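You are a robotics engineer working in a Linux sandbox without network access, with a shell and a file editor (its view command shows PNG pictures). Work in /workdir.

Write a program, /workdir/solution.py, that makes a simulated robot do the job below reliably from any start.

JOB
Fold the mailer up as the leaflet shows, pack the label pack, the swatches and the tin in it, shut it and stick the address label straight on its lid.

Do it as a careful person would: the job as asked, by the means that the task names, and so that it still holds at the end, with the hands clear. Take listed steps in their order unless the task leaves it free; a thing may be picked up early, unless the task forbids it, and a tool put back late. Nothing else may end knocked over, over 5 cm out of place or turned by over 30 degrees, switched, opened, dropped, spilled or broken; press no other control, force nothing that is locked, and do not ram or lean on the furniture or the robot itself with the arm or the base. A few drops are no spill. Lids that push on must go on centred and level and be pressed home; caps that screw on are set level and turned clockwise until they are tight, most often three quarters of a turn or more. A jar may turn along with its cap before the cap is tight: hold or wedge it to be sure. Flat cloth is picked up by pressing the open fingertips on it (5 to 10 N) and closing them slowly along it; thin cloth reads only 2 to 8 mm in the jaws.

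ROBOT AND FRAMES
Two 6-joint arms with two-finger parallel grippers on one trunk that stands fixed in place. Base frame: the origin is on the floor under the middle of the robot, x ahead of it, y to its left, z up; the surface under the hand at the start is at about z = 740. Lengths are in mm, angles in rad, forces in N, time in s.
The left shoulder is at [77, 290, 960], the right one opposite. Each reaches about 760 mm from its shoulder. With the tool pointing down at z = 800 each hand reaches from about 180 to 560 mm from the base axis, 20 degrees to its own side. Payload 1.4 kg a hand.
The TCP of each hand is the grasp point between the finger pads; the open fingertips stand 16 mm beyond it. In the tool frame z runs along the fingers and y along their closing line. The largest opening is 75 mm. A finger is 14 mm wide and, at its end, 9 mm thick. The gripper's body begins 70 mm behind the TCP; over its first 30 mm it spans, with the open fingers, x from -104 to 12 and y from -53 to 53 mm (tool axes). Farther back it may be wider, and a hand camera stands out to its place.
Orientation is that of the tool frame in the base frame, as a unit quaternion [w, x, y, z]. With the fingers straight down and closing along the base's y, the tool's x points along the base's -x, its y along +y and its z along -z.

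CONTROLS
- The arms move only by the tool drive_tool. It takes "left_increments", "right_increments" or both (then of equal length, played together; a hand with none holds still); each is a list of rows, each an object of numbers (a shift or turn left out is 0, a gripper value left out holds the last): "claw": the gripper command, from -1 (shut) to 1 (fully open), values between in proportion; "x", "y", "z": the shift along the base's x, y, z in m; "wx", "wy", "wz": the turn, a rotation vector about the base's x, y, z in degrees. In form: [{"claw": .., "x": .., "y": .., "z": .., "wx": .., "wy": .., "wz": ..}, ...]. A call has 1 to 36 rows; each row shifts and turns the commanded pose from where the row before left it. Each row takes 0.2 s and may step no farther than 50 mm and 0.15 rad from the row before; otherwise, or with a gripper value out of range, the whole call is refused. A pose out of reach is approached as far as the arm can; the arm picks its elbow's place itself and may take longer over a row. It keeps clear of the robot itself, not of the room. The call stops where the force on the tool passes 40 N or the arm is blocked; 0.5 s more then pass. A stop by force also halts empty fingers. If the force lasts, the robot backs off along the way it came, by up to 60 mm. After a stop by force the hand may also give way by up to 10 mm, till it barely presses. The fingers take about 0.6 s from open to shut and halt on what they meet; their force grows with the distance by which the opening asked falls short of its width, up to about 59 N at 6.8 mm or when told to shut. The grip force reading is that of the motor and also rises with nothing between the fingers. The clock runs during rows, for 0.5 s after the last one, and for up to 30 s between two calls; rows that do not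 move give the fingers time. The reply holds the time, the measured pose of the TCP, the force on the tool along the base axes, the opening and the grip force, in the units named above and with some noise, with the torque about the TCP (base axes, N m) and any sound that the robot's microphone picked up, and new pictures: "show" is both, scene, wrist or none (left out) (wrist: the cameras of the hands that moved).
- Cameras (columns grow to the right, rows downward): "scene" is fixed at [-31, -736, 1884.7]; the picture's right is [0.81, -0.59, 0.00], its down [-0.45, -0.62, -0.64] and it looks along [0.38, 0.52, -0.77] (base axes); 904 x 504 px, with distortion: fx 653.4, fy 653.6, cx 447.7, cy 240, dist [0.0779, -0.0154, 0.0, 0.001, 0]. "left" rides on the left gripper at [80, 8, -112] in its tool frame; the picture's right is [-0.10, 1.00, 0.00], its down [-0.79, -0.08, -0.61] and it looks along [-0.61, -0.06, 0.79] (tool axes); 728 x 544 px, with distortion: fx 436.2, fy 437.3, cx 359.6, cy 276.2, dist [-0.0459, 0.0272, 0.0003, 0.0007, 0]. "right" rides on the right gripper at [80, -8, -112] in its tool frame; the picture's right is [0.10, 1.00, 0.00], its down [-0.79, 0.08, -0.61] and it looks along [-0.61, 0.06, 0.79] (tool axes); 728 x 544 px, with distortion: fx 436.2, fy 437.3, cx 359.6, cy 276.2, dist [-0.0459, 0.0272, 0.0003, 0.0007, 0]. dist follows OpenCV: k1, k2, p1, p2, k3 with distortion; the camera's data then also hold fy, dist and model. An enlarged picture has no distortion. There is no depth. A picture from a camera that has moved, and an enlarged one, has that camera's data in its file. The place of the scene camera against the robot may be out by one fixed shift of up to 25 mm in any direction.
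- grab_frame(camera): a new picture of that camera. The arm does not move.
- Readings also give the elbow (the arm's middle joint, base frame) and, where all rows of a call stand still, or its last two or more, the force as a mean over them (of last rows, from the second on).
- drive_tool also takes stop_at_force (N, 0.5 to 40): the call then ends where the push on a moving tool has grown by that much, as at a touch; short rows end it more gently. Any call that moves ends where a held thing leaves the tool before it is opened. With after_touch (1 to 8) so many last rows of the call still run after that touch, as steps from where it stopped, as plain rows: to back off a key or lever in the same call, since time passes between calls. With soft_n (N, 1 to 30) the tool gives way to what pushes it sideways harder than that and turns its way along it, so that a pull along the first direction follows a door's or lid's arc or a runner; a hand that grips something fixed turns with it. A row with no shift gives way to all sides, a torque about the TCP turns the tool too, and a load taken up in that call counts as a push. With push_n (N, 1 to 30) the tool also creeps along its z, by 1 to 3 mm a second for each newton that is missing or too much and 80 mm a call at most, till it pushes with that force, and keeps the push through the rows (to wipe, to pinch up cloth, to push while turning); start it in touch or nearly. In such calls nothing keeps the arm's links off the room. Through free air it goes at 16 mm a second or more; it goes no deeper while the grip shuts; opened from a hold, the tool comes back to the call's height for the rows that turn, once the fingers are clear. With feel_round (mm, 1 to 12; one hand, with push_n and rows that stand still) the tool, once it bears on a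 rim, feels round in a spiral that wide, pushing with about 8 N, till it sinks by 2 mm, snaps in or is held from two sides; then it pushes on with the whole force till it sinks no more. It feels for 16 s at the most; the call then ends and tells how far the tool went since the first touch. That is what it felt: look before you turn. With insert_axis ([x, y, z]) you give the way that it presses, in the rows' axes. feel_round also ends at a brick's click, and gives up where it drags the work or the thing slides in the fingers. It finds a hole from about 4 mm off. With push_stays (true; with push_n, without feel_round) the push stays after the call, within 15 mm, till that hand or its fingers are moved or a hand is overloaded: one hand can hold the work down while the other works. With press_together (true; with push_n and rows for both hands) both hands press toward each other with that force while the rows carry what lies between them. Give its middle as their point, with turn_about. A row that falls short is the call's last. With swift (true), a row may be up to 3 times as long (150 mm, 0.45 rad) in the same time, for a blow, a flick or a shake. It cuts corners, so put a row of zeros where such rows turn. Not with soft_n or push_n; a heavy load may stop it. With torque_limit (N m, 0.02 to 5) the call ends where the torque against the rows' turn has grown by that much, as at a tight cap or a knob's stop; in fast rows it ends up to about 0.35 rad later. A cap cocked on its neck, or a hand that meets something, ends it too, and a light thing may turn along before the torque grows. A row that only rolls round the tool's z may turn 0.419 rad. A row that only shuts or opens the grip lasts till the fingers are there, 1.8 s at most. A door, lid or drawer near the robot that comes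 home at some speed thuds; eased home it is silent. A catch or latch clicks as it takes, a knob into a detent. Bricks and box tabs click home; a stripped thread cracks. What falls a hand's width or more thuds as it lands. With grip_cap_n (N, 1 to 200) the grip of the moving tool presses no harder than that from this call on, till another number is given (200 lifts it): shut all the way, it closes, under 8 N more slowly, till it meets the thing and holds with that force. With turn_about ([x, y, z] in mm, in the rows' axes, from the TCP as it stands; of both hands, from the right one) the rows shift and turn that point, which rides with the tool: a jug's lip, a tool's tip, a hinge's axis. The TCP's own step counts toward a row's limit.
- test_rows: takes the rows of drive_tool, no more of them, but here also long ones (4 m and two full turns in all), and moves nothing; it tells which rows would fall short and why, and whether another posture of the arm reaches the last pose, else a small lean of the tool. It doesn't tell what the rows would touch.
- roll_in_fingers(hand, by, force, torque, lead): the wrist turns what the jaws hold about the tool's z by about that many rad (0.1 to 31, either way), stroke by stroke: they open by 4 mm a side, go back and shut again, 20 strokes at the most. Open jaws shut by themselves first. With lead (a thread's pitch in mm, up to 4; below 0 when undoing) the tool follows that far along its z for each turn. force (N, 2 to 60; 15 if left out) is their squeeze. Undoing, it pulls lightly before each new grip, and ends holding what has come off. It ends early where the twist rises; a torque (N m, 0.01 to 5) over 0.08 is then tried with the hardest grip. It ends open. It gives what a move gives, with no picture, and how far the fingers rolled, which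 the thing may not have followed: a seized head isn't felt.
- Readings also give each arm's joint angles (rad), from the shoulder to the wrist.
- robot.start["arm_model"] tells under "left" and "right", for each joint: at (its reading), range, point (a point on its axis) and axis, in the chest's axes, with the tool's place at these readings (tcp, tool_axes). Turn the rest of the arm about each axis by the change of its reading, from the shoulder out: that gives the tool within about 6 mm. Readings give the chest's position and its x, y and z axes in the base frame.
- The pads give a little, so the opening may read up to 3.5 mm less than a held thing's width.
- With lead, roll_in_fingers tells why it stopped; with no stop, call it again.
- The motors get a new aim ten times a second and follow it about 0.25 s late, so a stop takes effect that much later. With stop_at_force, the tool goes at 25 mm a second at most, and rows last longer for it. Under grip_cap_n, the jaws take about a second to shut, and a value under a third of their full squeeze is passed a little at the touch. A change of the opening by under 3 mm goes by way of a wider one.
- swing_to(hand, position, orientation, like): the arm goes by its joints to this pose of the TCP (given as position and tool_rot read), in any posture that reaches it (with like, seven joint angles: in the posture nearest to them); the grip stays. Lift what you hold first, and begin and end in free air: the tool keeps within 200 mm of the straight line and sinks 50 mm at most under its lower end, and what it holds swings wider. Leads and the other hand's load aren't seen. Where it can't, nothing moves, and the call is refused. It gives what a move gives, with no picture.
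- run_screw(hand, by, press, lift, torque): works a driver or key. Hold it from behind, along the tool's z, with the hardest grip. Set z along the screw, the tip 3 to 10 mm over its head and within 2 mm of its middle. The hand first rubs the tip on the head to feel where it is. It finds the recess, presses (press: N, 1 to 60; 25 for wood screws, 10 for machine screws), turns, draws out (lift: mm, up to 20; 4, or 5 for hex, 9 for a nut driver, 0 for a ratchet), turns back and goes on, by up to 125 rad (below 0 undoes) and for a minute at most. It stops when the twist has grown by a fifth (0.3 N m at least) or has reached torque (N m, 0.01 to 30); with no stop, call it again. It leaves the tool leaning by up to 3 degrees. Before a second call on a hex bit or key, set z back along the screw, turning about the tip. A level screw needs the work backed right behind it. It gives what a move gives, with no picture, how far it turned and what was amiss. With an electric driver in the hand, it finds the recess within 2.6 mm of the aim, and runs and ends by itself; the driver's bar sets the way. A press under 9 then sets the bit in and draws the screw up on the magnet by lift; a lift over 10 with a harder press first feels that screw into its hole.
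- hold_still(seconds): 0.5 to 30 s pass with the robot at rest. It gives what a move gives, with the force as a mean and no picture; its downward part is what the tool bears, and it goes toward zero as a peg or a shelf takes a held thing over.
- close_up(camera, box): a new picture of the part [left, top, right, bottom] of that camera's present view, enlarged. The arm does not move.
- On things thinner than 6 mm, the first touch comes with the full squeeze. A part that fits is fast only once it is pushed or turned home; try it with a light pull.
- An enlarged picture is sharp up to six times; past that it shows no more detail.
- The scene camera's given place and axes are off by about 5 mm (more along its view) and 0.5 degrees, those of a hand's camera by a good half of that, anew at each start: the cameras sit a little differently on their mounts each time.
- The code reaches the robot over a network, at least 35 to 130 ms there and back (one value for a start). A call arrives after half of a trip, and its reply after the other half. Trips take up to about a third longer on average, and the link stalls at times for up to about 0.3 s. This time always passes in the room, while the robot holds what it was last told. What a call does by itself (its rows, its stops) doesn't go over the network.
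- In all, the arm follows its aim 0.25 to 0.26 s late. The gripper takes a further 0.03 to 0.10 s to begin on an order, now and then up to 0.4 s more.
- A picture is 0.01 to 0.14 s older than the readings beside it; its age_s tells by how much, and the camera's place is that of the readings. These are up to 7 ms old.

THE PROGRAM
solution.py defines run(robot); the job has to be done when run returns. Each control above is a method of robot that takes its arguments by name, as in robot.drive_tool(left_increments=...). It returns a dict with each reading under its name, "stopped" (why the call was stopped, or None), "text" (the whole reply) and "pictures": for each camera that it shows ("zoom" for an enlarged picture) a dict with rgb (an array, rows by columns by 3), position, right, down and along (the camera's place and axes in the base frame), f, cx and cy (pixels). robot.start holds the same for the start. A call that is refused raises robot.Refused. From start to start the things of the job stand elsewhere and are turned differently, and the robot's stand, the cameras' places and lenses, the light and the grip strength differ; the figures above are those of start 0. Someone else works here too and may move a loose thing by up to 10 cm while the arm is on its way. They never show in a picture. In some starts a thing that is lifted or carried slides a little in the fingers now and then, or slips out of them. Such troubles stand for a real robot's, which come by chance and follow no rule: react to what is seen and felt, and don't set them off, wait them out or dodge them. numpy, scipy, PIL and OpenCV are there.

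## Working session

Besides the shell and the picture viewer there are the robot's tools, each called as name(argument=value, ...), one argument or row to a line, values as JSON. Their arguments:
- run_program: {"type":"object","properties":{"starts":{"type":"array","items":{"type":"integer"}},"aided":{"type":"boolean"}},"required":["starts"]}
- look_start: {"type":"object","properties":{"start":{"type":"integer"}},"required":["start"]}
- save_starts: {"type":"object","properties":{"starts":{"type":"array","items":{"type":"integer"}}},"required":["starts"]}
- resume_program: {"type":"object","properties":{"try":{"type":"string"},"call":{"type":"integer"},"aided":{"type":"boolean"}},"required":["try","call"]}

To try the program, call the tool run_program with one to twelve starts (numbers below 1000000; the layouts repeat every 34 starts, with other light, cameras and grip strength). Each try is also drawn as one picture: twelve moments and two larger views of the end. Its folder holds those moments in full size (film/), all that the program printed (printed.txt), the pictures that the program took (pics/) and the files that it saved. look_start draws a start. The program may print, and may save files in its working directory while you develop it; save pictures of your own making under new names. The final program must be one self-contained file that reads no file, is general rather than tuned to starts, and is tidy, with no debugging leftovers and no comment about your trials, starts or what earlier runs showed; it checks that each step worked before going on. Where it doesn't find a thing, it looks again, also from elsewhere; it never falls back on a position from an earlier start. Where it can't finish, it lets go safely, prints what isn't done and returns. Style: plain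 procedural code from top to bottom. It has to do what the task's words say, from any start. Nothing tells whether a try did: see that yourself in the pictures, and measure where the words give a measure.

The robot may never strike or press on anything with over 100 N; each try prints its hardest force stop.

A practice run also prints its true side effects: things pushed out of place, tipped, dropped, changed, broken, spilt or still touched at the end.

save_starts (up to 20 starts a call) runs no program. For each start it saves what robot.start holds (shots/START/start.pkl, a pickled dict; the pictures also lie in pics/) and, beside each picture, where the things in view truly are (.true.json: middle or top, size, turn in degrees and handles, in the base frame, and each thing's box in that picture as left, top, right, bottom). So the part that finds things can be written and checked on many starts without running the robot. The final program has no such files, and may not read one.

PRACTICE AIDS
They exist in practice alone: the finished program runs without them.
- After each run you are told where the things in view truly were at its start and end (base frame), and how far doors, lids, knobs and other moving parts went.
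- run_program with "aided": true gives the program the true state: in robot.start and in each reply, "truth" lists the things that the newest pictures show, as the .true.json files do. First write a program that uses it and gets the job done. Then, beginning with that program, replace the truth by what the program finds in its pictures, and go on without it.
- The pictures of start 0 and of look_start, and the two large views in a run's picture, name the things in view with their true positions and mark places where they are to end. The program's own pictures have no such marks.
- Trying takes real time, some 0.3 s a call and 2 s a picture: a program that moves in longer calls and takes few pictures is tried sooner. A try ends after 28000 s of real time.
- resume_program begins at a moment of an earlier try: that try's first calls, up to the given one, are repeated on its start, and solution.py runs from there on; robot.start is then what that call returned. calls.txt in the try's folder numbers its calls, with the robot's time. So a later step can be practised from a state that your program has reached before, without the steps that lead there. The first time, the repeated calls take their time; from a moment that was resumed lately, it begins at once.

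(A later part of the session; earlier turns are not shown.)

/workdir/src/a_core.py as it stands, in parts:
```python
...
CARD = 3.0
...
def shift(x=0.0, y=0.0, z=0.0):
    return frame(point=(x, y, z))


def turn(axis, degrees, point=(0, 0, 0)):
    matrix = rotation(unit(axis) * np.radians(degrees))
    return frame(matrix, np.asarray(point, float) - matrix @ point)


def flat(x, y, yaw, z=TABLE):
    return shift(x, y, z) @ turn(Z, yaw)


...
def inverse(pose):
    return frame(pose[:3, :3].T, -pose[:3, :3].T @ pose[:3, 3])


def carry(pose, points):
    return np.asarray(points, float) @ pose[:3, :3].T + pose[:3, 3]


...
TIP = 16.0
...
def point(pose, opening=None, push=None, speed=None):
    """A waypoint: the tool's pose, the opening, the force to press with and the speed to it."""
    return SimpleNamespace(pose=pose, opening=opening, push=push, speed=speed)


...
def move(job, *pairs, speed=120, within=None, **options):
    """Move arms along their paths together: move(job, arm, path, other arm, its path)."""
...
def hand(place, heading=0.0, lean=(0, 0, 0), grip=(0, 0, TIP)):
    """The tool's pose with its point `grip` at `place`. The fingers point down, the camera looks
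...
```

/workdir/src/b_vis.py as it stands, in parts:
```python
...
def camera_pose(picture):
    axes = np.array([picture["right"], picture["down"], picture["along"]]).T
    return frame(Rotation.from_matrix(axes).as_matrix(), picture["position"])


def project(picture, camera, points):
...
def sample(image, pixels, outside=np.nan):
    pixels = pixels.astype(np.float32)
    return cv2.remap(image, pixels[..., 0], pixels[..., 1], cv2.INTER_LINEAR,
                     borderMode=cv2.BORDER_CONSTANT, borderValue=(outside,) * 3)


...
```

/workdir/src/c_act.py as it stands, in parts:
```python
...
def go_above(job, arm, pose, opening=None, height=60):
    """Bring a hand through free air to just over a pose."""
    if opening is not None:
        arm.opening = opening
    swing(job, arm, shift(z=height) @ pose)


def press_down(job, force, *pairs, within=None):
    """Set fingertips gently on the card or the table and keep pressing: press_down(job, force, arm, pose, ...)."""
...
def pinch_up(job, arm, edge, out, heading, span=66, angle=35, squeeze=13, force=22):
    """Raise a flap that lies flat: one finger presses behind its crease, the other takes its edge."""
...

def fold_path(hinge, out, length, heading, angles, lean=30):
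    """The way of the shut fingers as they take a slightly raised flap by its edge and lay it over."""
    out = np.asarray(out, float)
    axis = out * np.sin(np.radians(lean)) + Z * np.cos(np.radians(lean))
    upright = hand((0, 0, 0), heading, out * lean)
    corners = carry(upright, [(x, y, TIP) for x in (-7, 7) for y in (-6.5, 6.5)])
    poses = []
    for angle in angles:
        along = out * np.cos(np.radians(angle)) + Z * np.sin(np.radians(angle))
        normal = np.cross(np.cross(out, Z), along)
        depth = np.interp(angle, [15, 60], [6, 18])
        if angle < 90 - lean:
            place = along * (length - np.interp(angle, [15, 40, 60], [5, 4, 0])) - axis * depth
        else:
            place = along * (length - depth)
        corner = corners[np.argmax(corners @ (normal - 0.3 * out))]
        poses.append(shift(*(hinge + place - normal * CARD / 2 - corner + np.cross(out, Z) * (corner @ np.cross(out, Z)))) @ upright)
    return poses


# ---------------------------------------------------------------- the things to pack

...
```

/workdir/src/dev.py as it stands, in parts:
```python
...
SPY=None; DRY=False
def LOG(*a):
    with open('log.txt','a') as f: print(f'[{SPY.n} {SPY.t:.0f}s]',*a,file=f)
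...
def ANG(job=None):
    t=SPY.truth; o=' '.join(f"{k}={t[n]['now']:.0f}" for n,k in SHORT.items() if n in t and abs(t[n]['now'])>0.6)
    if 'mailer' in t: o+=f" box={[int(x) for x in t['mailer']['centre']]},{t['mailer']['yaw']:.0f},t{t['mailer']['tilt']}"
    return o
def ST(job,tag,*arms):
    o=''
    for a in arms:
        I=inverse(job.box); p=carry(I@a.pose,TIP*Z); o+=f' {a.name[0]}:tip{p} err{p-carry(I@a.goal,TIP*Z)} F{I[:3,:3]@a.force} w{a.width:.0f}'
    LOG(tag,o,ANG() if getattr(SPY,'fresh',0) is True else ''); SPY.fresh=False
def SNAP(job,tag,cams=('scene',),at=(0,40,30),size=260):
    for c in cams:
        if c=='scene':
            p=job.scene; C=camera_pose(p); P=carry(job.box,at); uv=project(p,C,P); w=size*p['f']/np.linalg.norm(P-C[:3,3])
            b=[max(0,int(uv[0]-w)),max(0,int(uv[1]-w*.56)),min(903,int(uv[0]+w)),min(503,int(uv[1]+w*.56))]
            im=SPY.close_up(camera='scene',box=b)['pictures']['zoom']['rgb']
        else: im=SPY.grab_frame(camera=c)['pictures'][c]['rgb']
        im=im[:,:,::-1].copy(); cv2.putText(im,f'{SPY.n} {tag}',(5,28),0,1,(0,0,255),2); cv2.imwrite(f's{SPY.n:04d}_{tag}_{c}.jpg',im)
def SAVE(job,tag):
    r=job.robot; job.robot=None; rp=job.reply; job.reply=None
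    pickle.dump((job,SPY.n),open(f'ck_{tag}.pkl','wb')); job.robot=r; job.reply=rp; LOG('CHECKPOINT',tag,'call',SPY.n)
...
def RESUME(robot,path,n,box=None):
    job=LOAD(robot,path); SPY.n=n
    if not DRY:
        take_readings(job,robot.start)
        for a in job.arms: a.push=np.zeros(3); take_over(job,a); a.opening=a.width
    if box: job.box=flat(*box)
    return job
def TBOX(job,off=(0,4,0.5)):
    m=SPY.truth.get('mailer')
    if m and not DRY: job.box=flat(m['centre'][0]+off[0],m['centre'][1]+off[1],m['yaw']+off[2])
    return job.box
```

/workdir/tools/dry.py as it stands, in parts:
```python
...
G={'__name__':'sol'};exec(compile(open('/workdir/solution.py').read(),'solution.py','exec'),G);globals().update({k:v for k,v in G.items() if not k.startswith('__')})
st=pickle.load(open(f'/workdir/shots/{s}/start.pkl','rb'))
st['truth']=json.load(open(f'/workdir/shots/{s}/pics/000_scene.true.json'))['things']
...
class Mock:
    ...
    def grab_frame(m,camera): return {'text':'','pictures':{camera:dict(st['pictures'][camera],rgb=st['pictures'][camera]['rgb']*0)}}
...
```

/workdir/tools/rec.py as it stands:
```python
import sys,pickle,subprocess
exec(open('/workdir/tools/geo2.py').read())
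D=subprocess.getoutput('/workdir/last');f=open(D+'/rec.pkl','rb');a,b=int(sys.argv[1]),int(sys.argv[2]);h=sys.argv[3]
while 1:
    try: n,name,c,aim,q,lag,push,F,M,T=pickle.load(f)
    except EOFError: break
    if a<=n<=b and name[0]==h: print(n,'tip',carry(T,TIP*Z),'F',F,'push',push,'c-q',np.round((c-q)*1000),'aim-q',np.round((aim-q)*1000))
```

```bash
cd /workdir; ./lg 230 3 | sed 's/ l:tip[^F]*F[^w]*w7[45]//'
```

```text
[64 120s]  box=[398, -4, 742],-60,t0
[72 134s] shut  l:tip[-49.1 -92.6   1.4] err[ 0.9 -4.  -0.6] F[ 0.5 -0.9 16.4] w65  box=[398, -4, 742],-60,t0
[74 137s] up  l:tip[-48.9 -83.5  20.7] err[ 1.1 -0.7 -3.8] F[-1.3 -1.8 21.7] w62 F=39 box=[396, -5, 741],-60,t0
[74 137s] 9.2
[76 138s] ==> F=14 box=[396, -5, 742],-60,t0
[79 144s] held  F=14 box=[396, -5, 742],-60,t0
[82 150s] pre  r:tip[  75.9 -137.6   21.3] err[-0.1  0.3 -0.4] F[ 0.7 -0.8 -1.5] w0 
[84 152s] start  r:tip[  75.4 -136.1   12.3] err[-0.6  1.7  0.6] F[-1.4  0.7 -1.4] w0 
[86 153s] 40  r:tip[  76.9 -118.3   15. ] err[  0.9 -14.2  -8.6] F[-0.8 -3.1 -1.9] w0 F=20 box=[396, -5, 741],-60,t0
[88 155s] 100  r:tip[  86.2 -107.3   14.1] err[ 10.2 -48.7 -27.9] F[-0.1 -8.6  1. ] w0 F=18 box=[403, -5, 741],-57,t0
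[90 157s] EXC Stopped('the arm was stopped: stopped in row 4 (right hand): the force on the tool passed its limit at 54 N (the readings are from after the stop); the commanded pose is now the measured one') [('run', 'move(job,R,P[
[91 157s] F=11 box=[411, 0, 742],-55,t0
3
```

View /workdir/v/a.png

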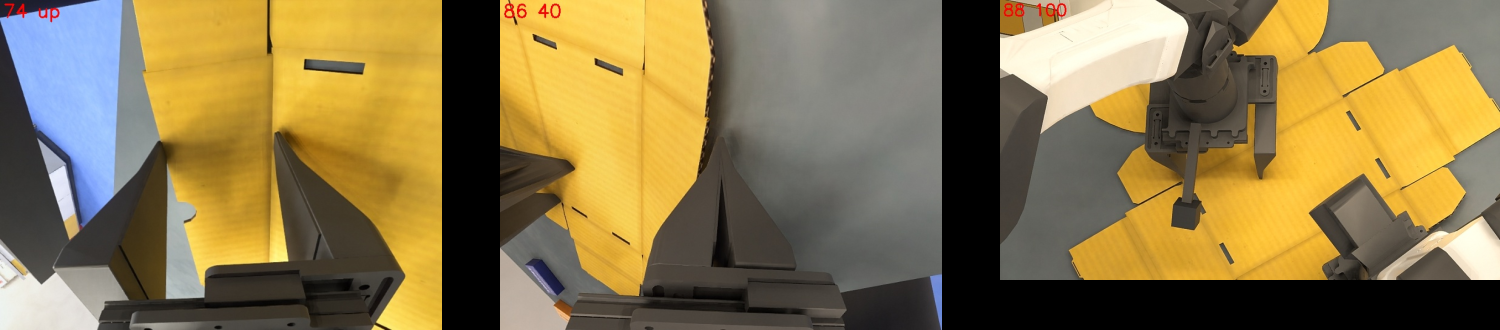

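```bash
cd /workdir; python3 tools/rec.py 84 90 r; grep -n "" runs/040_start7/calls.txt | tail -8 | cut -c1-100
```

```text
84 tip [ 317.  -135.1  752.3] F [-0.1  1.6 -1.4] push [0. 0. 0.] c-q [ -2. -22.   8. -14. -12. -12.] aim-q [-5. -6. -2. 18. -9. -6.]
85 tip [ 333.1 -127.2  755. ] F [-3.1 -0.9 -1.9] push [0. 0. 0.] c-q [ -7. -28. -24. -29.  -3. -19.] aim-q [ -2.  -2.  -7. -51.  12.  -1.]
87 tip [ 347.3 -129.8  754.1] F [-7.4 -4.3  1. ] push [0. 0. 0.] c-q [  -2.   10.  -57. -110.  -10.  -40.] aim-q [   3.  -12.  -40. -132.    5.  -22.]
89 tip [ 351.6 -129.3  744.8] F [-0.3  1.7  4.4] push [0. 0. 0.] c-q [ -32.  173. -150. -319.  -43.  -68.] aim-q [ -27.  151. -133. -297.  -28.  -50.]
90 tip [ 351.6 -129.3  745.1] F [ 0.  -0.3  3.5] push [0. 0. 0.] c-q [-1.  2. -3.  3. -1. -0.] aim-q [-1.  2. -3.  3. -1. -0.]
84:84 151.7 s drive_tool
85:85 153.2 s drive_tool
86:86 153.3 s grab_frame
87:87 154.7 s drive_tool
88:88 154.7 s close_up
89:89 156.2 s drive_tool
90:90 157.0 s swing_to
91:91 157.1 s grab_frame
```

```bash
cd /workdir; python3 - <<'E'
s=open('src/c_act.py').read()
a=s.index('def fold_path'); b=s.index('# ---------------------------------------------------------------- the things')
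s=s[:a]+'''def fold_path(box, hinge, out, length, heading, angles, lean=30, start=15, stiff=0.02):
    """The way of the shut fingers as they take a slightly raised flap by its edge and lay it over."""
    out = np.asarray(out, float)
    across = np.cross(out, Z)
    axis = out * np.sin(np.radians(lean)) + Z * np.cos(np.radians(lean))
    upright = hand((0, 0, 0), heading, out * lean)
    corners = carry(upright, [(x, y, TIP) for x in (-7, 7) for y in (-6.5, 6.5)])
    bite = (length * np.sin(np.radians(start)) - 6.5 - np.ptp(corners[:, 2])) / axis[2]
    path = []
    for angle in angles:
        along = out * np.cos(np.radians(angle)) + Z * np.sin(np.radians(angle))
        normal = np.cross(across, along)
        depth = np.interp(angle, [65 - lean, 100 - lean], [bite, 20])
        place = along * length - axis * depth if angle < 90 - lean else along * (length - depth)
        corner = corners[np.argmax(corners @ (normal - 0.3 * out))]
        pose = shift(*(hinge + place - normal * CARD / 2 - corner + across * (corner @ across))) @ upright
        push = normal * stiff * (6 + (angle - start) * 0.5) - along * np.interp(angle, [40, 70], [3, 0])
        path.append(point(box @ pose, push=box[:3, :3] @ push))
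    return path


'''+s[b:]
open('src/c_act.py','w').write(s)
E
cat > src/x9.py <<'E'
def run(robot):
    job=RESUME(robot,'/workdir/runs/010_start7/ck_cal.pkl',61); L,R=job.arms
    SPY.grab_frame(camera='scene'); LOG(ANG()); B=TBOX(job)
    if DRY: B=job.box=flat(398,0,-60)
    for i in range(4):
        pinch_up(job,L,(-50,-121.6,0),-Y,0); SPY.grab_frame(camera='scene'); LOG('==>',ANG()); B=TBOX(job)
        a0=18 if DRY else SPY.truth['front wall']['now']
        if a0>17: break
    H=B@hand((-53,45,3),61); go_above(job,L,H,75); press_down(job,15,L,H); ST(job,'held',L)
    A=[a0,30,40,50,60,80,100,120,140,160,170,178]
    P=fold_path(B,np.array([76,-59,1.5]),-Y,62.6,184,A,28,a0)
    S=B@shift(0,-12,0)@inverse(B)@P[0].pose
    go_above(job,R,S,0,40); move(job,R,point(shift(z=10)@S,speed=60),within=2); move(job,R,point(S,speed=25),within=2); ST(job,'start',R)
    move(job,R,[P[0].pose,P[0]],speed=40); SNAP(job,'touch',['right']); ST(job,'touch',R)
    for i,j in((1,3),(3,5),(5,7),(7,9),(9,12)):
        move(job,R,P[i:j],speed=70); SNAP(job,A[j-1],['right']); ST(job,A[j-1],R); LOG('   c-q',np.round((R.command-R.joints)*1000))
        if not DRY and SPY.truth['front wall']['now']<A[j-1]-45: return
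    move(job,R,point(P[-1].pose,push=-8*Z)); SNAP(job,'press'); ST(job,'press',R,L)
    move(job,R,[p.pose for p in P[::-1][1:8]]+[shift(-20,-20,50)@P[4].pose],speed=150); SNAP(job,'rel'); ST(job,'rel',R,L)
    SAVE(job,'front')
    E=lambda a:B@hand(carry(turn(Z,a,(95,-59,0)),(135,-59+10,30)),80)
    move(job,R,[shift(z=70)@E(20),E(20)],speed=200)
    for a in(-20,-45,-70):
        move(job,R,[E(a+12),E(a)]); SNAP(job,a,['right']); ST(job,a,R)
    move(job,R,[E(-30),E(20),shift(z=60)@E(20)]); SNAP(job,'rel',['right']); ST(job,'rel',R)
E
sed -i "s/^    SNAP(job,'up',\[arm.name\]);ST(job,'up',arm);LOG.*/    SPY.grab_frame(camera='scene');ST(job,'up',arm)/; /ST(job,'shut',arm)/d" src/c_act.py
./mk x9.py; python3 tools/dry.py 7
```

```text
[69 8s]    !! hands 163 table -2
[87 28s]    !! hands 16 table 20
[89 30s]    !! hands 17 table 20
[91 31s]    !! hands 15 table 20
[101 42s] rel  r:tip[127.3 -35.7  90. ] err[-1.8  0.2 -0. ] 
time 42
```

resume_program(
  try="runs/037_start7",
  call=61,
  aided=true,
)

```text
start 7: the program ran to its end; ended at 176 s after 42 calls; force stops 0; side effects: sample box is still touched; sample box front is still touched; sample box back is still touched; sample box left back ear is still touched; picture: runs/041_start7/film.png
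truly, at the start (base frame, mm): mailer middle [362.0, -96.0, 741.0], turned -94.0 degrees; label pack middle [389.0, 230.0, 748.0], turned -74.0 degrees; mailer inside top [366.0, -96.0, 743.0], turned -94.0 degrees; address label middle [540.0, -438.0, 815.0], turned -63.0 degrees; mailer left front ear middle [282.0, 31.0, 741.0], turned to -0.0 degrees (shut 90.0, open 0.0); mailer right outer wall middle [353.0, -226.0, 741.0], turned to -0.0 degrees (shut 90.0, open 0.0); mailer right wall top middle [351.0, -260.0, 741.0], turned to 0.0 degrees (shut 90.0, open 0.0); mailer right front ear middle [265.0, -210.0, 741.0], turned to -0.0 degrees (shut 90.0, open 0.0); mailer left outer wall middle [372.0, 34.0, 741.0], turned to -0.0 degrees (shut 90.0, open 0.0); mailer right back ear middle [443.0, -223.0, 741.0], turned to 0.0 degrees (shut 90.0, open 0.0); mailer left wall top middle [374.0, 69.0, 741.0], turned to 0.0 degrees (shut 90.0, open 0.0); mailer right inner wall middle [348.0, -295.0, 741.0], turned to 0.0 degrees (shut 90.0, open 0.0); mailer left inner wall middle [377.0, 103.0, 741.0], turned to 0.0 degrees (shut 90.0, open 0.0); mailer front wall middle [272.0, -89.0, 741.0], turned to 0.0 degrees (shut 90.0, open 0.0); mailer back wall middle [453.0, -102.0, 741.0], turned to -0.0 degrees (shut 90.0, open 0.0); mailer left back ear middle [460.0, 19.0, 741.0], turned to 0.0 degrees (shut 90.0, open 0.0)
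truly, at the end (base frame, mm): mailer middle [400.0, -5.0, 741.0], turned -57.0 degrees; label pack middle [265.0, 475.0, 748.0], turned 40.0 degrees; mailer inside top [404.0, -3.0, 743.0], turned -57.0 degrees; swatches middle [363.0, 394.0, 748.0], turned -22.0 degrees; tin middle [265.0, -374.0, 748.0], turned 79.0 degrees; address label middle [540.0, -438.0, 815.0], turned -63.0 degrees; mailer right front ear middle [394.0, -154.0, 755.0], turned to 0.2 degrees (shut 90.0, open 0.0); mailer back wall middle [476.0, 44.0, 741.0], turned to 0.0 degrees (shut 90.0, open 0.0); mailer front wall middle [327.0, -53.0, 755.0], turned to 25.8 degrees (shut 90.0, open 0.0); mailer left back ear middle [409.0, 145.0, 742.0], turned to 0.2 degrees (shut 90.0, open 0.0); mailer left outer wall middle [330.0, 104.0, 742.0], turned to 0.1 degrees (shut 90.0, open 0.0); mailer left wall top middle [311.0, 133.0, 742.0], turned to 0.4 degrees (shut 90.0, open 0.0); mailer right outer wall middle [471.0, -114.0, 742.0], turned to 0.0 degrees (shut 90.0, open 0.0); mailer lid middle [551.0, 92.0, 742.0], turned to 0.1 degrees (shut 90.0, open 0.0); mailer left lid wing middle [491.0, 185.0, 742.0], turned to 0.0 degrees (shut 90.0, open 0.0); mailer left front ear middle [262.0, 49.0, 755.0], turned to 0.3 degrees (shut 90.0, open 0.0)
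truly, parts that move: mailer left front ear turns from 90 (shut) to 0 (open) degrees: -0 at the start, -0 to 0.3 on the way, 0.3 at the end; mailer right outer wall turns from 90 (shut) to 0 (open) degrees: -0 at the start, -0 to 0.1 on the way, 0 at the end; mailer right wall top turns from 90 (shut) to 0 (open) degrees: 0 at the start, 0 to 0.1 on the way, 0.1 at the end; mailer right front ear turns from 90 (shut) to 0 (open) degrees: -0 at the start, -0 to 0.2 on the way, 0.2 at the end; mailer left outer wall turns from 90 (shut) to 0 (open) degrees: -0 at the start, -0 to 0.1 on the way, 0.1 at the end; mailer right back ear turns from 90 (shut) to 0 (open) degrees: 0 at the start, 0 to 0.2 on the way, 0.2 at the end; mailer left wall top turns from 90 (shut) to 0 (open) degrees: 0 at the start, 0 to 0.4 on the way, 0.4 at the end; mailer right inner wall turns from 90 (shut) to 0 (open) degrees: 0 at the start, 0 to 0 on the way, 0 at the end
```

```bash
cd /workdir; ./lg 230 4 | sed 's/ l:tip[^F]*F[^w]*w7[45]//'
```

```text
[64 120s]  box=[398, -4, 742],-60,t0
[74 137s] up  l:tip[-48.8 -84.3  20.4] err[ 1.2 -1.5 -3.8] F[-0.4 -1.6 21.1] w61 F=38 box=[396, -5, 741],-60,t0
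[76 138s] ==> F=14 box=[396, -5, 742],-60,t0
[85 154s] up  l:tip[-46.1 -80.5  19.8] err[ 3.9  2.3 -4.8] F[-0.4 -1.1 23. ] w61 F=53 box=[395, -6, 741],-60,t0
[87 155s] ==> F=22 box=[394, -6, 742],-60,t0
[90 161s] held  F=22 box=[394, -6, 742],-60,t0
[95 171s] start  r:tip[  77.3 -130.7    9.8] err[ 1.3 -0.3 -0.1] F[-0.8  0.1 -2.8] w0 
[97 172s] touch  r:tip[  72.2 -114.     9.9] err[-3.8  4.3 -0. ] F[ 1.2 -1.7  1.5] w0 F=22 box=[394, -6, 741],-60,t0
[99 173s] 40  r:tip[  71.3 -107.6   25.1] err[-4.7  0.6 -1.3] F[-0.1 -0.8 -2.8] w0 F=37 box=[394, -6, 742],-60,t0
[99 173s]    c-q [-16. -32. -30.   4. -19. -24.]
[101 174s] 60  r:tip[  72.9 -108.5   24.9] err[ -3.1 -18.7 -11.7] F[-1.1 -5.6  2.1] w0 F=33 box=[395, -6, 741],-59,t0
[101 174s]    c-q [-18.  16. -40. -31.  -2. -33.]
[103 176s] 100  r:tip[  80.  -105.    17.1] err[  4.  -45.7 -23.4] F[  0.1 -10.6   2.4] w0 F=26 box=[400, -5, 741],-57,t0
[103 176s]    c-q [ -15.   14.  -62. -114.   -5.  -37.]
4
```

```bash
cd /workdir; sed -i 's/depth = np.interp(angle, \[65 - lean, 100 - lean\], \[bite, 20\])/depth = np.interp(angle, [start, 75 - lean, 95 - lean, 125 - lean], [bite, bite - 2.5, bite - 2, 20])/' src/c_act.py; sed -i 's/A=\[a0,30,40,50,60,80,100/A=[a0,30,42,54,66,80,100/' src/x9.py; ./mk x9.py
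```

```text
(no output)
```

resume_program(
  try="runs/037_start7",
  call=61,
  aided=true,
)

```text
start 7: the program ran to its end; ended at 174 s after 41 calls; force stops 0; side effects: sample box is still touched; sample box front is still touched; sample box back is still touched; sample box left back ear is still touched; picture: runs/042_start7/film.png
truly, at the start (base frame, mm): mailer middle [362.0, -96.0, 741.0], turned -94.0 degrees; label pack middle [389.0, 230.0, 748.0], turned -74.0 degrees; mailer inside top [366.0, -96.0, 743.0], turned -94.0 degrees; address label middle [540.0, -438.0, 815.0], turned -63.0 degrees; mailer left front ear middle [282.0, 31.0, 741.0], turned to -0.0 degrees (shut 90.0, open 0.0); mailer right outer wall middle [353.0, -226.0, 741.0], turned to -0.0 degrees (shut 90.0, open 0.0); mailer right wall top middle [351.0, -260.0, 741.0], turned to 0.0 degrees (shut 90.0, open 0.0); mailer right front ear middle [265.0, -210.0, 741.0], turned to -0.0 degrees (shut 90.0, open 0.0); mailer left outer wall middle [372.0, 34.0, 741.0], turned to -0.0 degrees (shut 90.0, open 0.0); mailer right back ear middle [443.0, -223.0, 741.0], turned to 0.0 degrees (shut 90.0, open 0.0); mailer left wall top middle [374.0, 69.0, 741.0], turned to 0.0 degrees (shut 90.0, open 0.0); mailer right inner wall middle [348.0, -295.0, 741.0], turned to 0.0 degrees (shut 90.0, open 0.0); mailer left inner wall middle [377.0, 103.0, 741.0], turned to 0.0 degrees (shut 90.0, open 0.0); mailer front wall middle [272.0, -89.0, 741.0], turned to 0.0 degrees (shut 90.0, open 0.0); mailer back wall middle [453.0, -102.0, 741.0], turned to -0.0 degrees (shut 90.0, open 0.0); mailer left back ear middle [460.0, 19.0, 741.0], turned to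 0.0 degrees (shut 90.0, open 0.0)
truly, at the end (base frame, mm): mailer middle [401.0, -5.0, 741.0], turned -57.0 degrees; label pack middle [265.0, 475.0, 748.0], turned 40.0 degrees; mailer inside top [404.0, -3.0, 743.0], turned -57.0 degrees; swatches middle [363.0, 394.0, 748.0], turned -22.0 degrees; tin middle [265.0, -374.0, 748.0], turned 79.0 degrees; address label middle [540.0, -438.0, 815.0], turned -63.0 degrees; mailer right front ear middle [396.0, -152.0, 760.0], turned to 0.1 degrees (shut 90.0, open 0.0); mailer back wall middle [477.0, 44.0, 741.0], turned to 0.0 degrees (shut 90.0, open 0.0); mailer left back ear middle [411.0, 145.0, 741.0], turned to 0.0 degrees (shut 90.0, open 0.0); mailer front wall middle [330.0, -51.0, 760.0], turned to 36.9 degrees (shut 90.0, open 0.0); mailer left outer wall middle [331.0, 104.0, 742.0], turned to 0.2 degrees (shut 90.0, open 0.0); mailer left wall top middle [312.0, 134.0, 742.0], turned to 0.4 degrees (shut 90.0, open 0.0); mailer right outer wall middle [471.0, -115.0, 742.0], turned to 0.0 degrees (shut 90.0, open 0.0); mailer lid middle [552.0, 92.0, 742.0], turned to 0.0 degrees (shut 90.0, open 0.0); mailer left lid wing middle [493.0, 185.0, 742.0], turned to 0.0 degrees (shut 90.0, open 0.0); mailer left front ear middle [266.0, 52.0, 760.0], turned to 0.3 degrees (shut 90.0, open 0.0)
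truly, parts that move: mailer left front ear turns from 90 (shut) to 0 (open) degrees: -0 at the start, -0 to 0.3 on the way, 0.3 at the end; mailer right outer wall turns from 90 (shut) to 0 (open) degrees: -0 at the start, -0 to -0 on the way, 0 at the end; mailer right wall top turns from 90 (shut) to 0 (open) degrees: 0 at the start, 0 to 0.1 on the way, 0.1 at the end; mailer right front ear turns from 90 (shut) to 0 (open) degrees: -0 at the start, -0 to 0.2 on the way, 0.1 at the end; mailer left outer wall turns from 90 (shut) to 0 (open) degrees: -0 at the start, -0 to 0.2 on the way, 0.2 at the end; mailer right back ear turns from 90 (shut) to 0 (open) degrees: 0 at the start, 0 to 0.2 on the way, 0.2 at the end; mailer left wall top turns from 90 (shut) to 0 (open) degrees: 0 at the start, 0 to 0.4 on the way, 0.4 at the end; mailer right inner wall turns from 90 (shut) to 0 (open) degrees: 0 at the start, 0 to 0 on the way, 0 at the end
```

```bash
cd /workdir; ./lg 230 4 | sed 's/ l:tip[^F]*F[^w]*w7[45]//'
```

```text
[64 120s]  box=[398, -4, 742],-60,t0
[70 133s] up  l:tip[-48.9 -86.   19.3] err[ 1.1 -2.9 -3.8] F[-0.2 -2.1 20.2] w59 F=36 box=[396, -5, 741],-60,t0
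[72 134s] ==> F=12 box=[397, -5, 742],-60,t0
[82 150s] up  l:tip[-50.1 -80.9  19.6] err[-0.1  1.8 -5.1] F[-1.1 -1.1 21.8] w62 F=52 box=[395, -6, 741],-60,t0
[84 152s] ==> F=22 box=[395, -6, 742],-60,t0
[87 158s] held  F=22 box=[395, -6, 742],-60,t0
[94 169s] start  r:tip[  76.  -130.2   11. ] err[0.  0.4 1.1] F[-0.7  0.3  0.4] w0 
[96 170s] touch  r:tip[  76.2 -130.     5.6] err[  0.2 -11.4  -4.3] F[ -2.9 -11.6  12.8] w0 F=22 box=[395, -6, 741],-60,t0
[98 172s] 42  r:tip[  74.4 -109.4   27.2] err[-1.6 -1.1 -3.6] F[-0.1 -1.8 -3.7] w0 F=36 box=[396, -6, 742],-60,t0
[98 172s]    c-q [ -7. -38. -23.  -8. -16. -19.]
[100 173s] 66  r:tip[  75.7 -106.6   32.4] err[ -0.3 -18.4 -13.9] F[-1.2 -4.2 -0.5] w0 F=40 box=[396, -6, 742],-60,t0
[100 173s]    c-q [-11.  -4. -40. -24.  -2. -27.]
[102 174s] 100  r:tip[  82.1 -100.    17.9] err[  6.1 -40.7 -22.5] F[-0.1 -8.   2.4] w0 F=37 box=[401, -5, 741],-57,t0
[102 174s]    c-q [  -7.    5.  -44. -132.   -9.  -38.]
4
```

```bash
cd /workdir; sed -i 's/push = normal \* stiff \* (6 + (angle - start) \* 0.5) - along \* np.interp(angle, \[40, 70\], \[3, 0\])/push = normal * stiff * (6 + (angle - start) * 0.44) - along * np.interp(angle, [40, 70], [1, 0])/' src/c_act.py
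cat > src/x9.py <<'E'
def run(robot):
    job=RESUME(robot,'/workdir/runs/010_start7/ck_cal.pkl',87); L,R=job.arms
    SPY.grab_frame(camera='scene'); LOG(ANG()); B=TBOX(job)
    if DRY: B=job.box=flat(398,0,-60)
    a0=18 if DRY else SPY.truth['front wall']['now']
    for i in range(4):
        if a0>17: break
        pinch_up(job,L,(-50,-121.6,0),-Y,0); SPY.grab_frame(camera='scene'); LOG('==>',ANG()); B=TBOX(job)
        a0=SPY.truth['front wall']['now']
    H=B@hand((-50,22,3),80); go_above(job,L,H,75); press_down(job,24,L,H); ST(job,'held',L)
    A=[a0,30,42,54,66,80,100,120,140,160,170,178]
    P=fold_path(B,np.array([76,-59,1.5]),-Y,62.6,184,A,30,a0,0.13)
    S=B@shift(0,-12,1)@inverse(B)@P[0].pose
    go_above(job,R,S,0,40); move(job,R,point(shift(z=10)@S,speed=60),within=2); move(job,R,point(S,speed=25),within=2); ST(job,'start',R)
    P[0].pose=shift(z=2)@P[0].pose
    for i,j in((0,2),(2,3),(3,4),(4,5),(5,6),(6,7),(7,8),(8,9),(9,10),(10,12)):
        move(job,R,P[i:j],speed=60); SPY.grab_frame(camera='scene'); ST(job,A[j-1],R); LOG('   push',np.linalg.norm(R.push).round(1),'c-q',np.round((R.command-R.joints)*1000))
        if not DRY and SPY.truth['front wall']['now']<A[j-1]-45: return
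    move(job,R,point(P[-1].pose,push=-15*Z)); SNAP(job,'press'); ST(job,'press',R,L)
    move(job,R,[p.pose for p in P[::-1][1:8]]+[shift(-20,-20,50)@P[4].pose],speed=150); SNAP(job,'rel'); ST(job,'rel',R,L)
    SAVE(job,'front')
    E=lambda a:B@hand(carry(turn(Z,a,(95,-59,0)),(135,-59+10,30)),80)
    move(job,R,[shift(z=70)@E(20),E(20)],speed=200)
    for a in(-20,-45,-70):
        move(job,R,[E(a+12),E(a)]); SNAP(job,a,['right']); ST(job,a,R)
    move(job,R,[E(-30),E(20),shift(z=60)@E(20)]); SNAP(job,'rel',['right']); ST(job,'rel',R)
E
./mk x9.py; python3 tools/dry.py 7
```

```text
[103 17s]    !! hands 19 table 20
[105 18s]    !! hands 15 table 20
[107 19s]    !! hands 15 table 20
[109 20s]    !! hands 15 table 20
[111 21s]    !! hands 18 table 20
[113 22s]    !! hands 16 table 20
[115 23s]    !! hands 16 table 20
[117 24s]    !! hands 14 table 20
[127 35s] rel  r:tip[127.3 -35.7  90. ] err[-1.8  0.2 -0. ] 
time 35
```

resume_program(
  try="runs/042_start7",
  call=84,
  aided=true,
)

```text
start 7: the program ran to its end; ended at 194 s after 45 calls; force stops 0; side effects: sample box is still touched; picture: runs/043_start7/film.png
truly, at the start (base frame, mm): mailer middle [362.0, -96.0, 741.0], turned -94.0 degrees; label pack middle [389.0, 230.0, 748.0], turned -74.0 degrees; mailer inside top [366.0, -96.0, 743.0], turned -94.0 degrees; address label middle [540.0, -438.0, 815.0], turned -63.0 degrees; mailer left front ear middle [282.0, 31.0, 741.0], turned to -0.0 degrees (shut 90.0, open 0.0); mailer right outer wall middle [353.0, -226.0, 741.0], turned to -0.0 degrees (shut 90.0, open 0.0); mailer right wall top middle [351.0, -260.0, 741.0], turned to 0.0 degrees (shut 90.0, open 0.0); mailer right front ear middle [265.0, -210.0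, 741.0], turned to -0.0 degrees (shut 90.0, open 0.0); mailer left outer wall middle [372.0, 34.0, 741.0], turned to -0.0 degrees (shut 90.0, open 0.0); mailer right back ear middle [443.0, -223.0, 741.0], turned to 0.0 degrees (shut 90.0, open 0.0); mailer left wall top middle [374.0, 69.0, 741.0], turned to 0.0 degrees (shut 90.0, open 0.0); mailer right inner wall middle [348.0, -295.0, 741.0], turned to 0.0 degrees (shut 90.0, open 0.0); mailer left inner wall middle [377.0, 103.0, 741.0], turned to 0.0 degrees (shut 90.0, open 0.0); mailer front wall middle [272.0, -89.0, 741.0], turned to 0.0 degrees (shut 90.0, open 0.0); mailer back wall middle [453.0, -102.0, 741.0], turned to -0.0 degrees (shut 90.0, open 0.0); mailer left back ear middle [460.0, 19.0, 741.0], turned to 0.0 degrees (shut 90.0, open 0.0)
truly, at the end (base frame, mm): mailer middle [396.0, -5.0, 741.0], turned -60.0 degrees; label pack middle [265.0, 475.0, 748.0], turned 40.0 degrees; mailer inside top [400.0, -3.0, 743.0], turned -60.0 degrees; tin middle [265.0, -374.0, 748.0], turned 79.0 degrees; address label middle [540.0, -438.0, 815.0], turned -63.0 degrees; mailer left outer wall middle [331.0, 107.0, 742.0], turned to 0.0 degrees (shut 90.0, open 0.0); mailer back wall middle [475.0, 41.0, 742.0], turned to 0.0 degrees (shut 90.0, open 0.0); mailer right front ear middle [384.0, -145.0, 769.0], turned to -41.7 degrees (shut 90.0, open 0.0); mailer left back ear middle [412.0, 145.0, 742.0], turned to 0.3 degrees (shut 90.0, open 0.0); mailer front wall middle [341.0, -37.0, 772.0], turned to 81.8 degrees (shut 90.0, open 0.0); mailer right outer wall middle [462.0, -117.0, 742.0], turned to 0.1 degrees (shut 90.0, open 0.0); mailer right wall top middle [479.0, -147.0, 742.0], turned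 to 0.0 degrees (shut 90.0, open 0.0); mailer left wall top middle [313.0, 137.0, 742.0], turned to 0.4 degrees (shut 90.0, open 0.0); mailer left front ear middle [269.0, 55.0, 769.0], turned to -38.1 degrees (shut 90.0, open 0.0); mailer right inner wall middle [497.0, -177.0, 742.0], turned to 0.0 degrees (shut 90.0, open 0.0); mailer left inner wall middle [296.0, 167.0, 742.0], turned to 0.0 degrees (shut 90.0, open 0.0)
truly, parts that move: mailer left front ear turns from 90 (shut) to 0 (open) degrees: -0 at the start, -76.7 to 0.3 on the way, -38.1 at the end; mailer right outer wall turns from 90 (shut) to 0 (open) degrees: -0 at the start, -0 to 0.7 on the way, 0.1 at the end; mailer right wall top turns from 90 (shut) to 0 (open) degrees: 0 at the start, 0 to 0.1 on the way, 0 at the end; mailer right front ear turns from 90 (shut) to 0 (open) degrees: -0 at the start, -76.7 to 0.2 on the way, -41.7 at the end; mailer left outer wall turns from 90 (shut) to 0 (open) degrees: -0 at the start, -0 to 0.4 on the way, 0 at the end; mailer right back ear turns from 90 (shut) to 0 (open) degrees: 0 at the start, 0 to 0.2 on the way, 0.2 at the end; mailer left wall top turns from 90 (shut) to 0 (open) degrees: 0 at the start, 0 to 0.4 on the way, 0.4 at the end; mailer right inner wall turns from 90 (shut) to 0 (open) degrees: 0 at the start, 0 to 0 on the way, 0 at the end
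```

```bash
cd /workdir; ./lg 230 4 | sed 's/ l:tip[^F]*F[^w]*w7[45]//'
```

```text
[90 154s] F=22 box=[395, -6, 742],-60,t0
[93 160s] held  F=22 box=[395, -6, 742],-60,t0
[99 168s] start  r:tip[  74.8 -129.6   11.2] err[-1.2  0.6  0.2] F[-0.8 -0.1 -2.1] w0 
[101 170s] 30  r:tip[  74.5 -114.5   21. ] err[-1.5  0.5  1.7] F[-0.9 -2.7 -1.7] w0 F=28 box=[395, -6, 741],-60,t0
[101 170s]    push 1.6 c-q [ -8. -24. -33.  -9.  -7. -18.]
[103 171s] 42  r:tip[  74.7 -107.5   32.9] err[-1.3  0.6  1.8] F[ 0.4 -0.8 -3.3] w0 F=40 box=[395, -6, 741],-60,t0
[103 171s]    push 2.2 c-q [ -4. -25. -33. -30.  -0. -20.]
[105 172s] 54  r:tip[  75.1 -104.3   36.7] err[-0.9 -5.6 -3.5] F[-0.8 -4.4 -2.8] w0 F=44 box=[395, -6, 741],-60,t0
[105 172s]    push 2.7 c-q [-11. -37. -40. -56.  -6. -29.]
[107 173s] 66  r:tip[ 75.7 -97.   42.1] err[-0.3 -8.9 -3.9] F[-0.1 -7.5  2.7] w0 F=52 box=[396, -6, 741],-60,t0
[107 173s]    push 3.3 c-q [-12.   6. -55. -69.  -6. -36.]
[109 174s] 80  r:tip[ 76.  -83.   44.6] err[-0.  -8.1 -0.5] F[ -0.1 -11.6   6.8] w0 F=63 rO=1 box=[397, -5, 741],-59,t0
[109 174s]    push 4.1 c-q [-16.  26. -56. -92. -21. -43.]
[111 175s] 100  r:tip[ 76.3 -64.9  39. ] err[ 0.3 -5.8 -1.2] F[-0.8 -8.7  3.9] w0 F=81 rO=1 box=[398, -5, 741],-59,t0
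[111 175s]    push 5.3 c-q [-15.  20. -49. -95. -35. -38.]
[113 176s] 120  r:tip[ 75.6 -43.8  37.1] err[-0.4  1.2  1.4] F[ 0.2 -6.7  4. ] w0 F=113 rO=1 box=[398, -5, 741],-59,t0
[113 176s]    push 6.4 c-q [-10.  24. -30. -67. -44. -26.]
[115 177s] 140  r:tip[ 75.3 -31.1  27.1] err[-0.7  2.3  0.6] F[ 0.1 -7.6  7.5] w0 F=136 lfe=-3 rfe=-3 box=[398, -5, 741],-59,t0
[115 177s]    push 7.6 c-q [ -7.  35. -30. -36. -53. -15.]
[117 179s] 160  r:tip[ 75.4 -27.6  21.5] err[-0.6 -2.1  7.5] F[ -2.4 -15.2  21.1] w0 F=145 lfe=-21 rfe=-21 box=[398, -5, 741],-59,t0
[117 179s]    push 8.7 c-q [-10.  84. -15. -14. -69.  -3.]
[119 180s] 178  r:tip[ 75.7 -26.8  12.5] err[ -0.3 -16.4   4.5] F[ -2.1 -14.8  29.2] w0 F=157 lfe=-62 rfe=-62 box=[398, -5, 741],-59,t0
[119 180s]    push 9.7 c-q [-17. 114.   1.  -9. -82.   3.]
[121 181s] press  r:tip[ 75.2 -26.7   8.3] err[ -0.8 -16.2   0.3] F[ -2.2 -12.5  31.2] w0 F=161 lfe=-77 rfe=-77 box=[398, -5, 741],-59,t0
[123 184s] rel  r:tip[  81.4 -104.7  104.5] err[-1.6 10.8  8.5] F[-1.5  1.6  0.7] w0 F=88 lfe=-38 rfe=-38 box=[398, -5, 741],-59,t0
[123 184s] CHECKPOINT front call 123
[126 189s] -20  r:tip[134.5 -62.4  29.3] err[-1.5  0.9 -0.7] F[ 0.6  3.4 -1.3] w0 F=85 lfe=-38 rfe=-38 box=[398, -5, 741],-59,t0
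[128 190s] -45  r:tip[133.5 -71.2  28.7] err[ 3.1  9.  -1.3] F[ 1.9  4.9 -1.3] w0 F=82 lfe=-38 rfe=-42 box=[398, -5, 741],-59,t0
[130 192s] -70  r:tip[131.3 -74.5  28.9] err[13.2 18.7 -1.1] F[ 4.2  5.1 -0.8] w0 F=82 lfe=-38 rfe=-42 box=[396, -5, 741],-60,t0
[132 194s] rel  r:tip[129.4 -32.3  89.6] err[ 0.2  3.6 -0.4] F[-0.5  0.3  0.7] w0 F=82 lfe=-38 rfe=-42 box=[396, -5, 741],-60,t0
6
```

View /workdir/v/a.png

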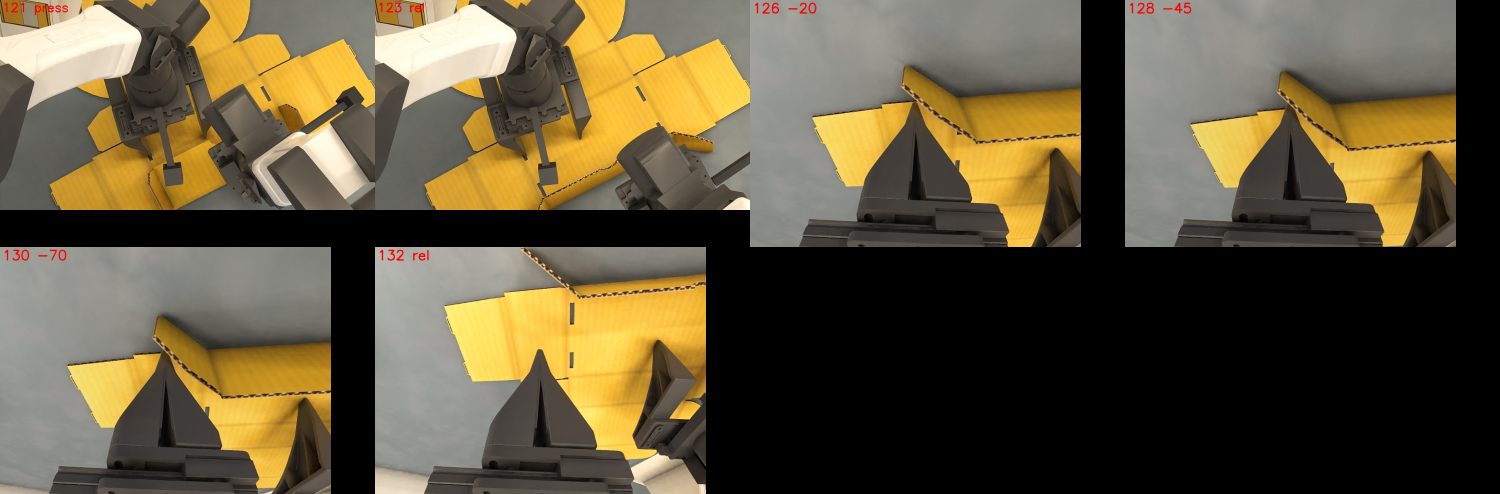

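```bash
cd /workdir
cat tools/lay.py | head -40; python3 - <<'E'
import json
for t in json.load(open('/workdir/shots/7/pics/000_scene.true.json'))['things']:
    if 'mailer ' not in t['name']: print(t)
E
```

```text
import json,sys
exec(open('/workdir/tools/geo2.py').read())
S=0.27
def px(P): P=np.atleast_2d(P); return np.c_[(620-P[:,1])*S,(850-P[:,0])*S].astype(np.int32)
ims=[]
for s in range(34):
    T={}
    for c in('left','right','scene'):
        t=json.load(open(f'/workdir/shots/{s}/pics/000_{c}.true.json'))['things']; T.update({x['name']:x for x in t})
    if s==0: print([n for n in T if 'mailer' not in n])
    im=np.full((int(750*S),int(1240*S),3),255,np.uint8)
    cv2.polylines(im,[px(carry(flat(350,0,-90),np.c_[OUTLINE,0*OUTLINE[:,0]]))],True,(200,200,200))
    for n,x in T.items():
        if n=='mailer': cv2.polylines(im,[px(carry(flat(*x['centre'][:2],x['yaw']),np.c_[OUTLINE,0*OUTLINE[:,0]]))],True,(0,120,200))
        elif 'mailer' not in n and 'size' in x:
            c=x.get('centre',x.get('top'));a,b=np.array(x['size'][:2])/2
            cv2.polylines(im,[px(carry(flat(*c[:2],x.get('yaw',0)),[(a,b,0),(-a,b,0),(-a,-b,0),(a,-b,0)]))],True,{'tin':(0,150,0),'swatches':(255,0,0),'label pack':(0,0,255)}.get(n,(0,0,0)))
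    for y in(300,-300): cv2.circle(im,tuple(map(int,px([60,y])[0])),int(470*S),(230,230,230))
    cv2.putText(im,str(s),(3,15),0,.5,(0,0,0));cv2.rectangle(im,(0,0),im.shape[1::-1],(0,0,0));ims.append(im)
ims+=[ims[0]*0]
cv2.imwrite('/workdir/v/a.png',np.vstack([np.hstack(ims[i:i+5]) for i in range(0,35,5)]))
{'name': 'mailer', 'centre': [362.0, -96.0, 741.0], 'size': [196.0, 118.0, 3.0], 'yaw': -94.0, 'tilt': 0, 'foot_top_z': [740.0, 743.0], 'box': [373, 194, 486, 267]}
{'name': 'label pack', 'centre': [389.0, 230.0, 748.0], 'size': [80.0, 45.0, 16.0], 'yaw': -74.0, 'tilt': 0, 'foot_top_z': [740.0, 756.0], 'box': [233, 196, 279, 224]}
{'name': 'address label', 'centre': [540.0, -438.0, 815.0], 'size': [60.0, 105.0, 0.0], 'yaw': -63.0, 'tilt': 0, 'foot_top_z': [814.0, 816.0], 'box': [595, 103, 653, 163]}
```

```bash
cd /workdir; cat > tools/top.py <<'E'
import json,sys
exec(open('/workdir/tools/geo2.py').read())
S=0.24;W,H=int(1300*S),int(850*S)
gy,gx=np.meshgrid(650-np.arange(W)/S,950-np.arange(H)/S)
def px(P): P=np.atleast_2d(P); return np.c_[(650-P[:,1])*S,(950-P[:,0])*S].astype(np.int32)
ims=[]
for s in range(int(sys.argv[1]),int(sys.argv[2])):
    p=pickle.load(open(f'/workdir/shots/{s}/start.pkl','rb'))['pictures']['scene']
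    uv=project(p,camera_pose(p),np.stack([gx,gy,gx*0+740],-1))
    im=sample(p['rgb'],uv,0)[:,:,::-1].copy()
    for x in(200,650): cv2.line(im,tuple(map(int,px([x,650])[0])),tuple(map(int,px([x,-650])[0])),(0,0,255))
    for y in(0,300,-300): cv2.line(im,tuple(map(int,px([900,y])[0])),tuple(map(int,px([150,y])[0])),(0,255,0))
    cv2.putText(im,str(s),(3,15),0,.5,(255,255,255),2);ims.append(im)
ims+=[ims[0]*0]*(-len(ims)%5)
cv2.imwrite('/workdir/v/a.png',np.vstack([np.hstack(ims[i:i+5]) for i in range(0,len(ims),5)]))
E
python3 tools/top.py 0 20
```

```text
(no output)
```

View /workdir/v/a.png

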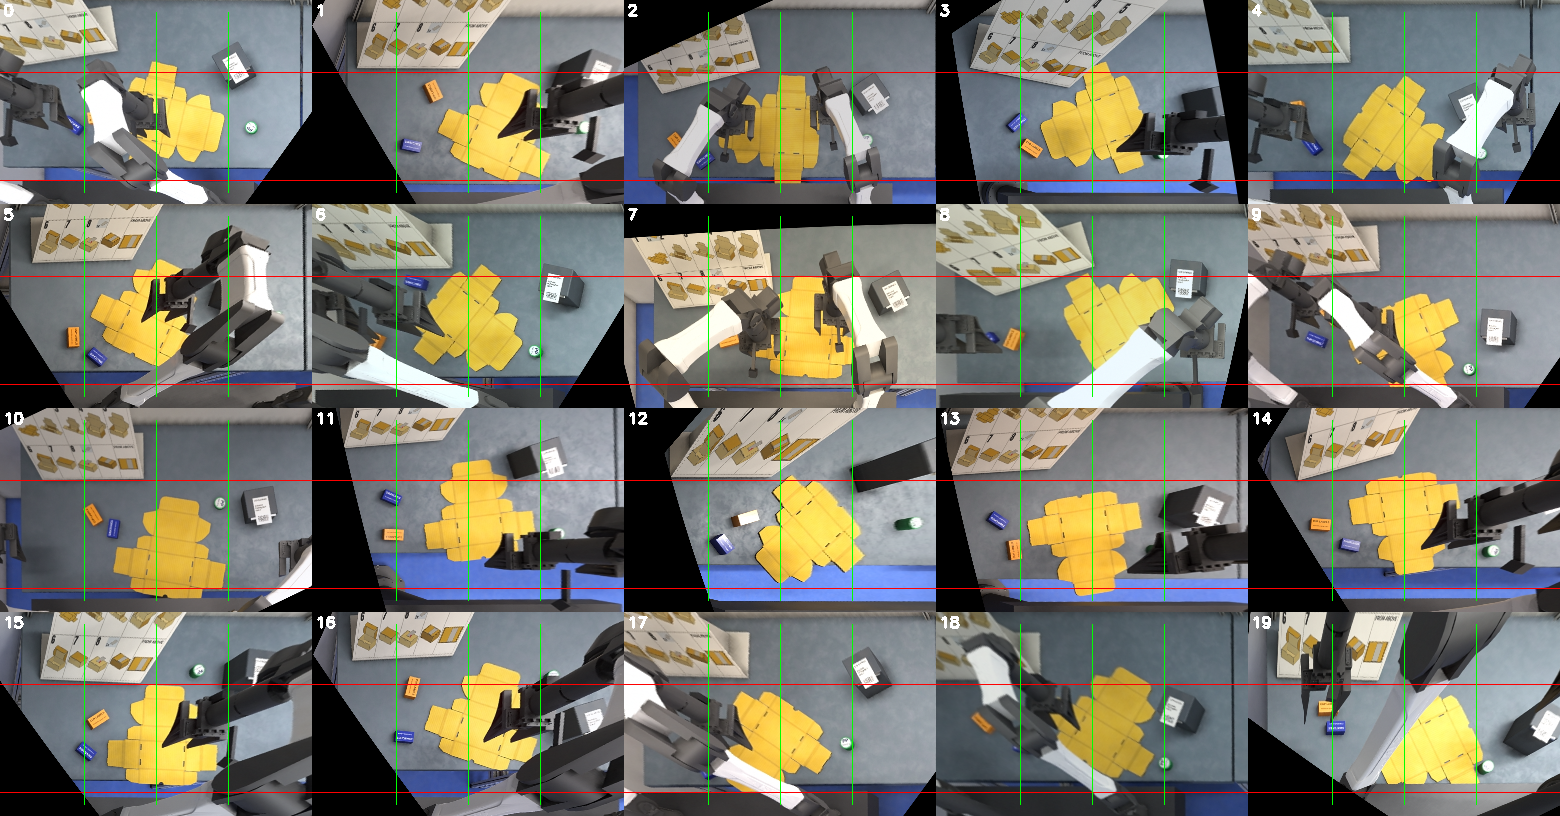

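```bash
cd /workdir; python3 tools/top.py 20 34; python3 - <<'E'
import json
o=[]
for s in range(34):
    T={}
    for c in('left','right','scene'):
        T.update({x['name']:x for x in json.load(open(f'/workdir/shots/{s}/pics/000_{c}.true.json'))['things']})
    m=T.get('mailer');l=T.get('address label')
    o.append(f"{s}:{m and [int(v) for v in m['centre']]},{m and int(m['yaw'])} L{l and [int(v) for v in l['centre'][:2]]}")
print(' | '.join(o))
E
```

```text
0:[450, 24, 741],167 L[615, -348] | 1:[365, -107, 741],-114 L[593, -404] | 2:[387, -35, 741],-2 L[499, -375] | 3:[464, -72, 741],20 L[486, -433] | 4:[426, 74, 741],145 L[476, -306] | 5:[421, 36, 741],-116 LNone | 6:[507, 55, 741],142 L[563, -402] | 7:[362, -96, 741],-94 L[540, -438] | 8:[421, -64, 741],-151 L[575, -426] | 9:[429, 29, 741],113 L[394, -382] | 10:[293, -72, 741],-99 L[506, -445] | 11:[441, -57, 741],-83 L[692, -259] | 12:[469, -168, 741],42 L[640, -390] | 13:[475, 42, 741],99 L[497, -323] | 14:[562, -14, 741],98 L[536, -476] | 15:[349, -44, 741],-92 L[644, -356] | 16:[443, -51, 741],-108 L[446, -418] | 17:[459, 16, 741],55 L[642, -398] | 18:[423, -50, 741],-121 L[478, -396] | 19:[430, -187, 741],26 L[403, -494] | 20:[418, 111, 741],-90 L[494, -282] | 21:[453, -36, 741],-27 L[616, -412] | 22:[446, -28, 741],153 L[551, -434] | 23:[379, -79, 741],-129 L[596, -376] | 24:[404, -56, 741],-75 L[619, -315] | 25:[468, -81, 741],-71 L[708, -465] | 26:[348, 82, 741],-118 L[545, -348] | 27:[467, -5, 741],-88 L[564, -365] | 28:[401, -89, 741],121 L[605, -352] | 29:[390, 92, 741],-132 L[494, -331] | 30:[466, -32, 741],9 L[476, -290] | 31:[447, 16, 741],-113 L[679, -287] | 32:[471, -3, 741],-116 L[604, -420] | 33:[515, -77, 741],156 L[552, -441]
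```

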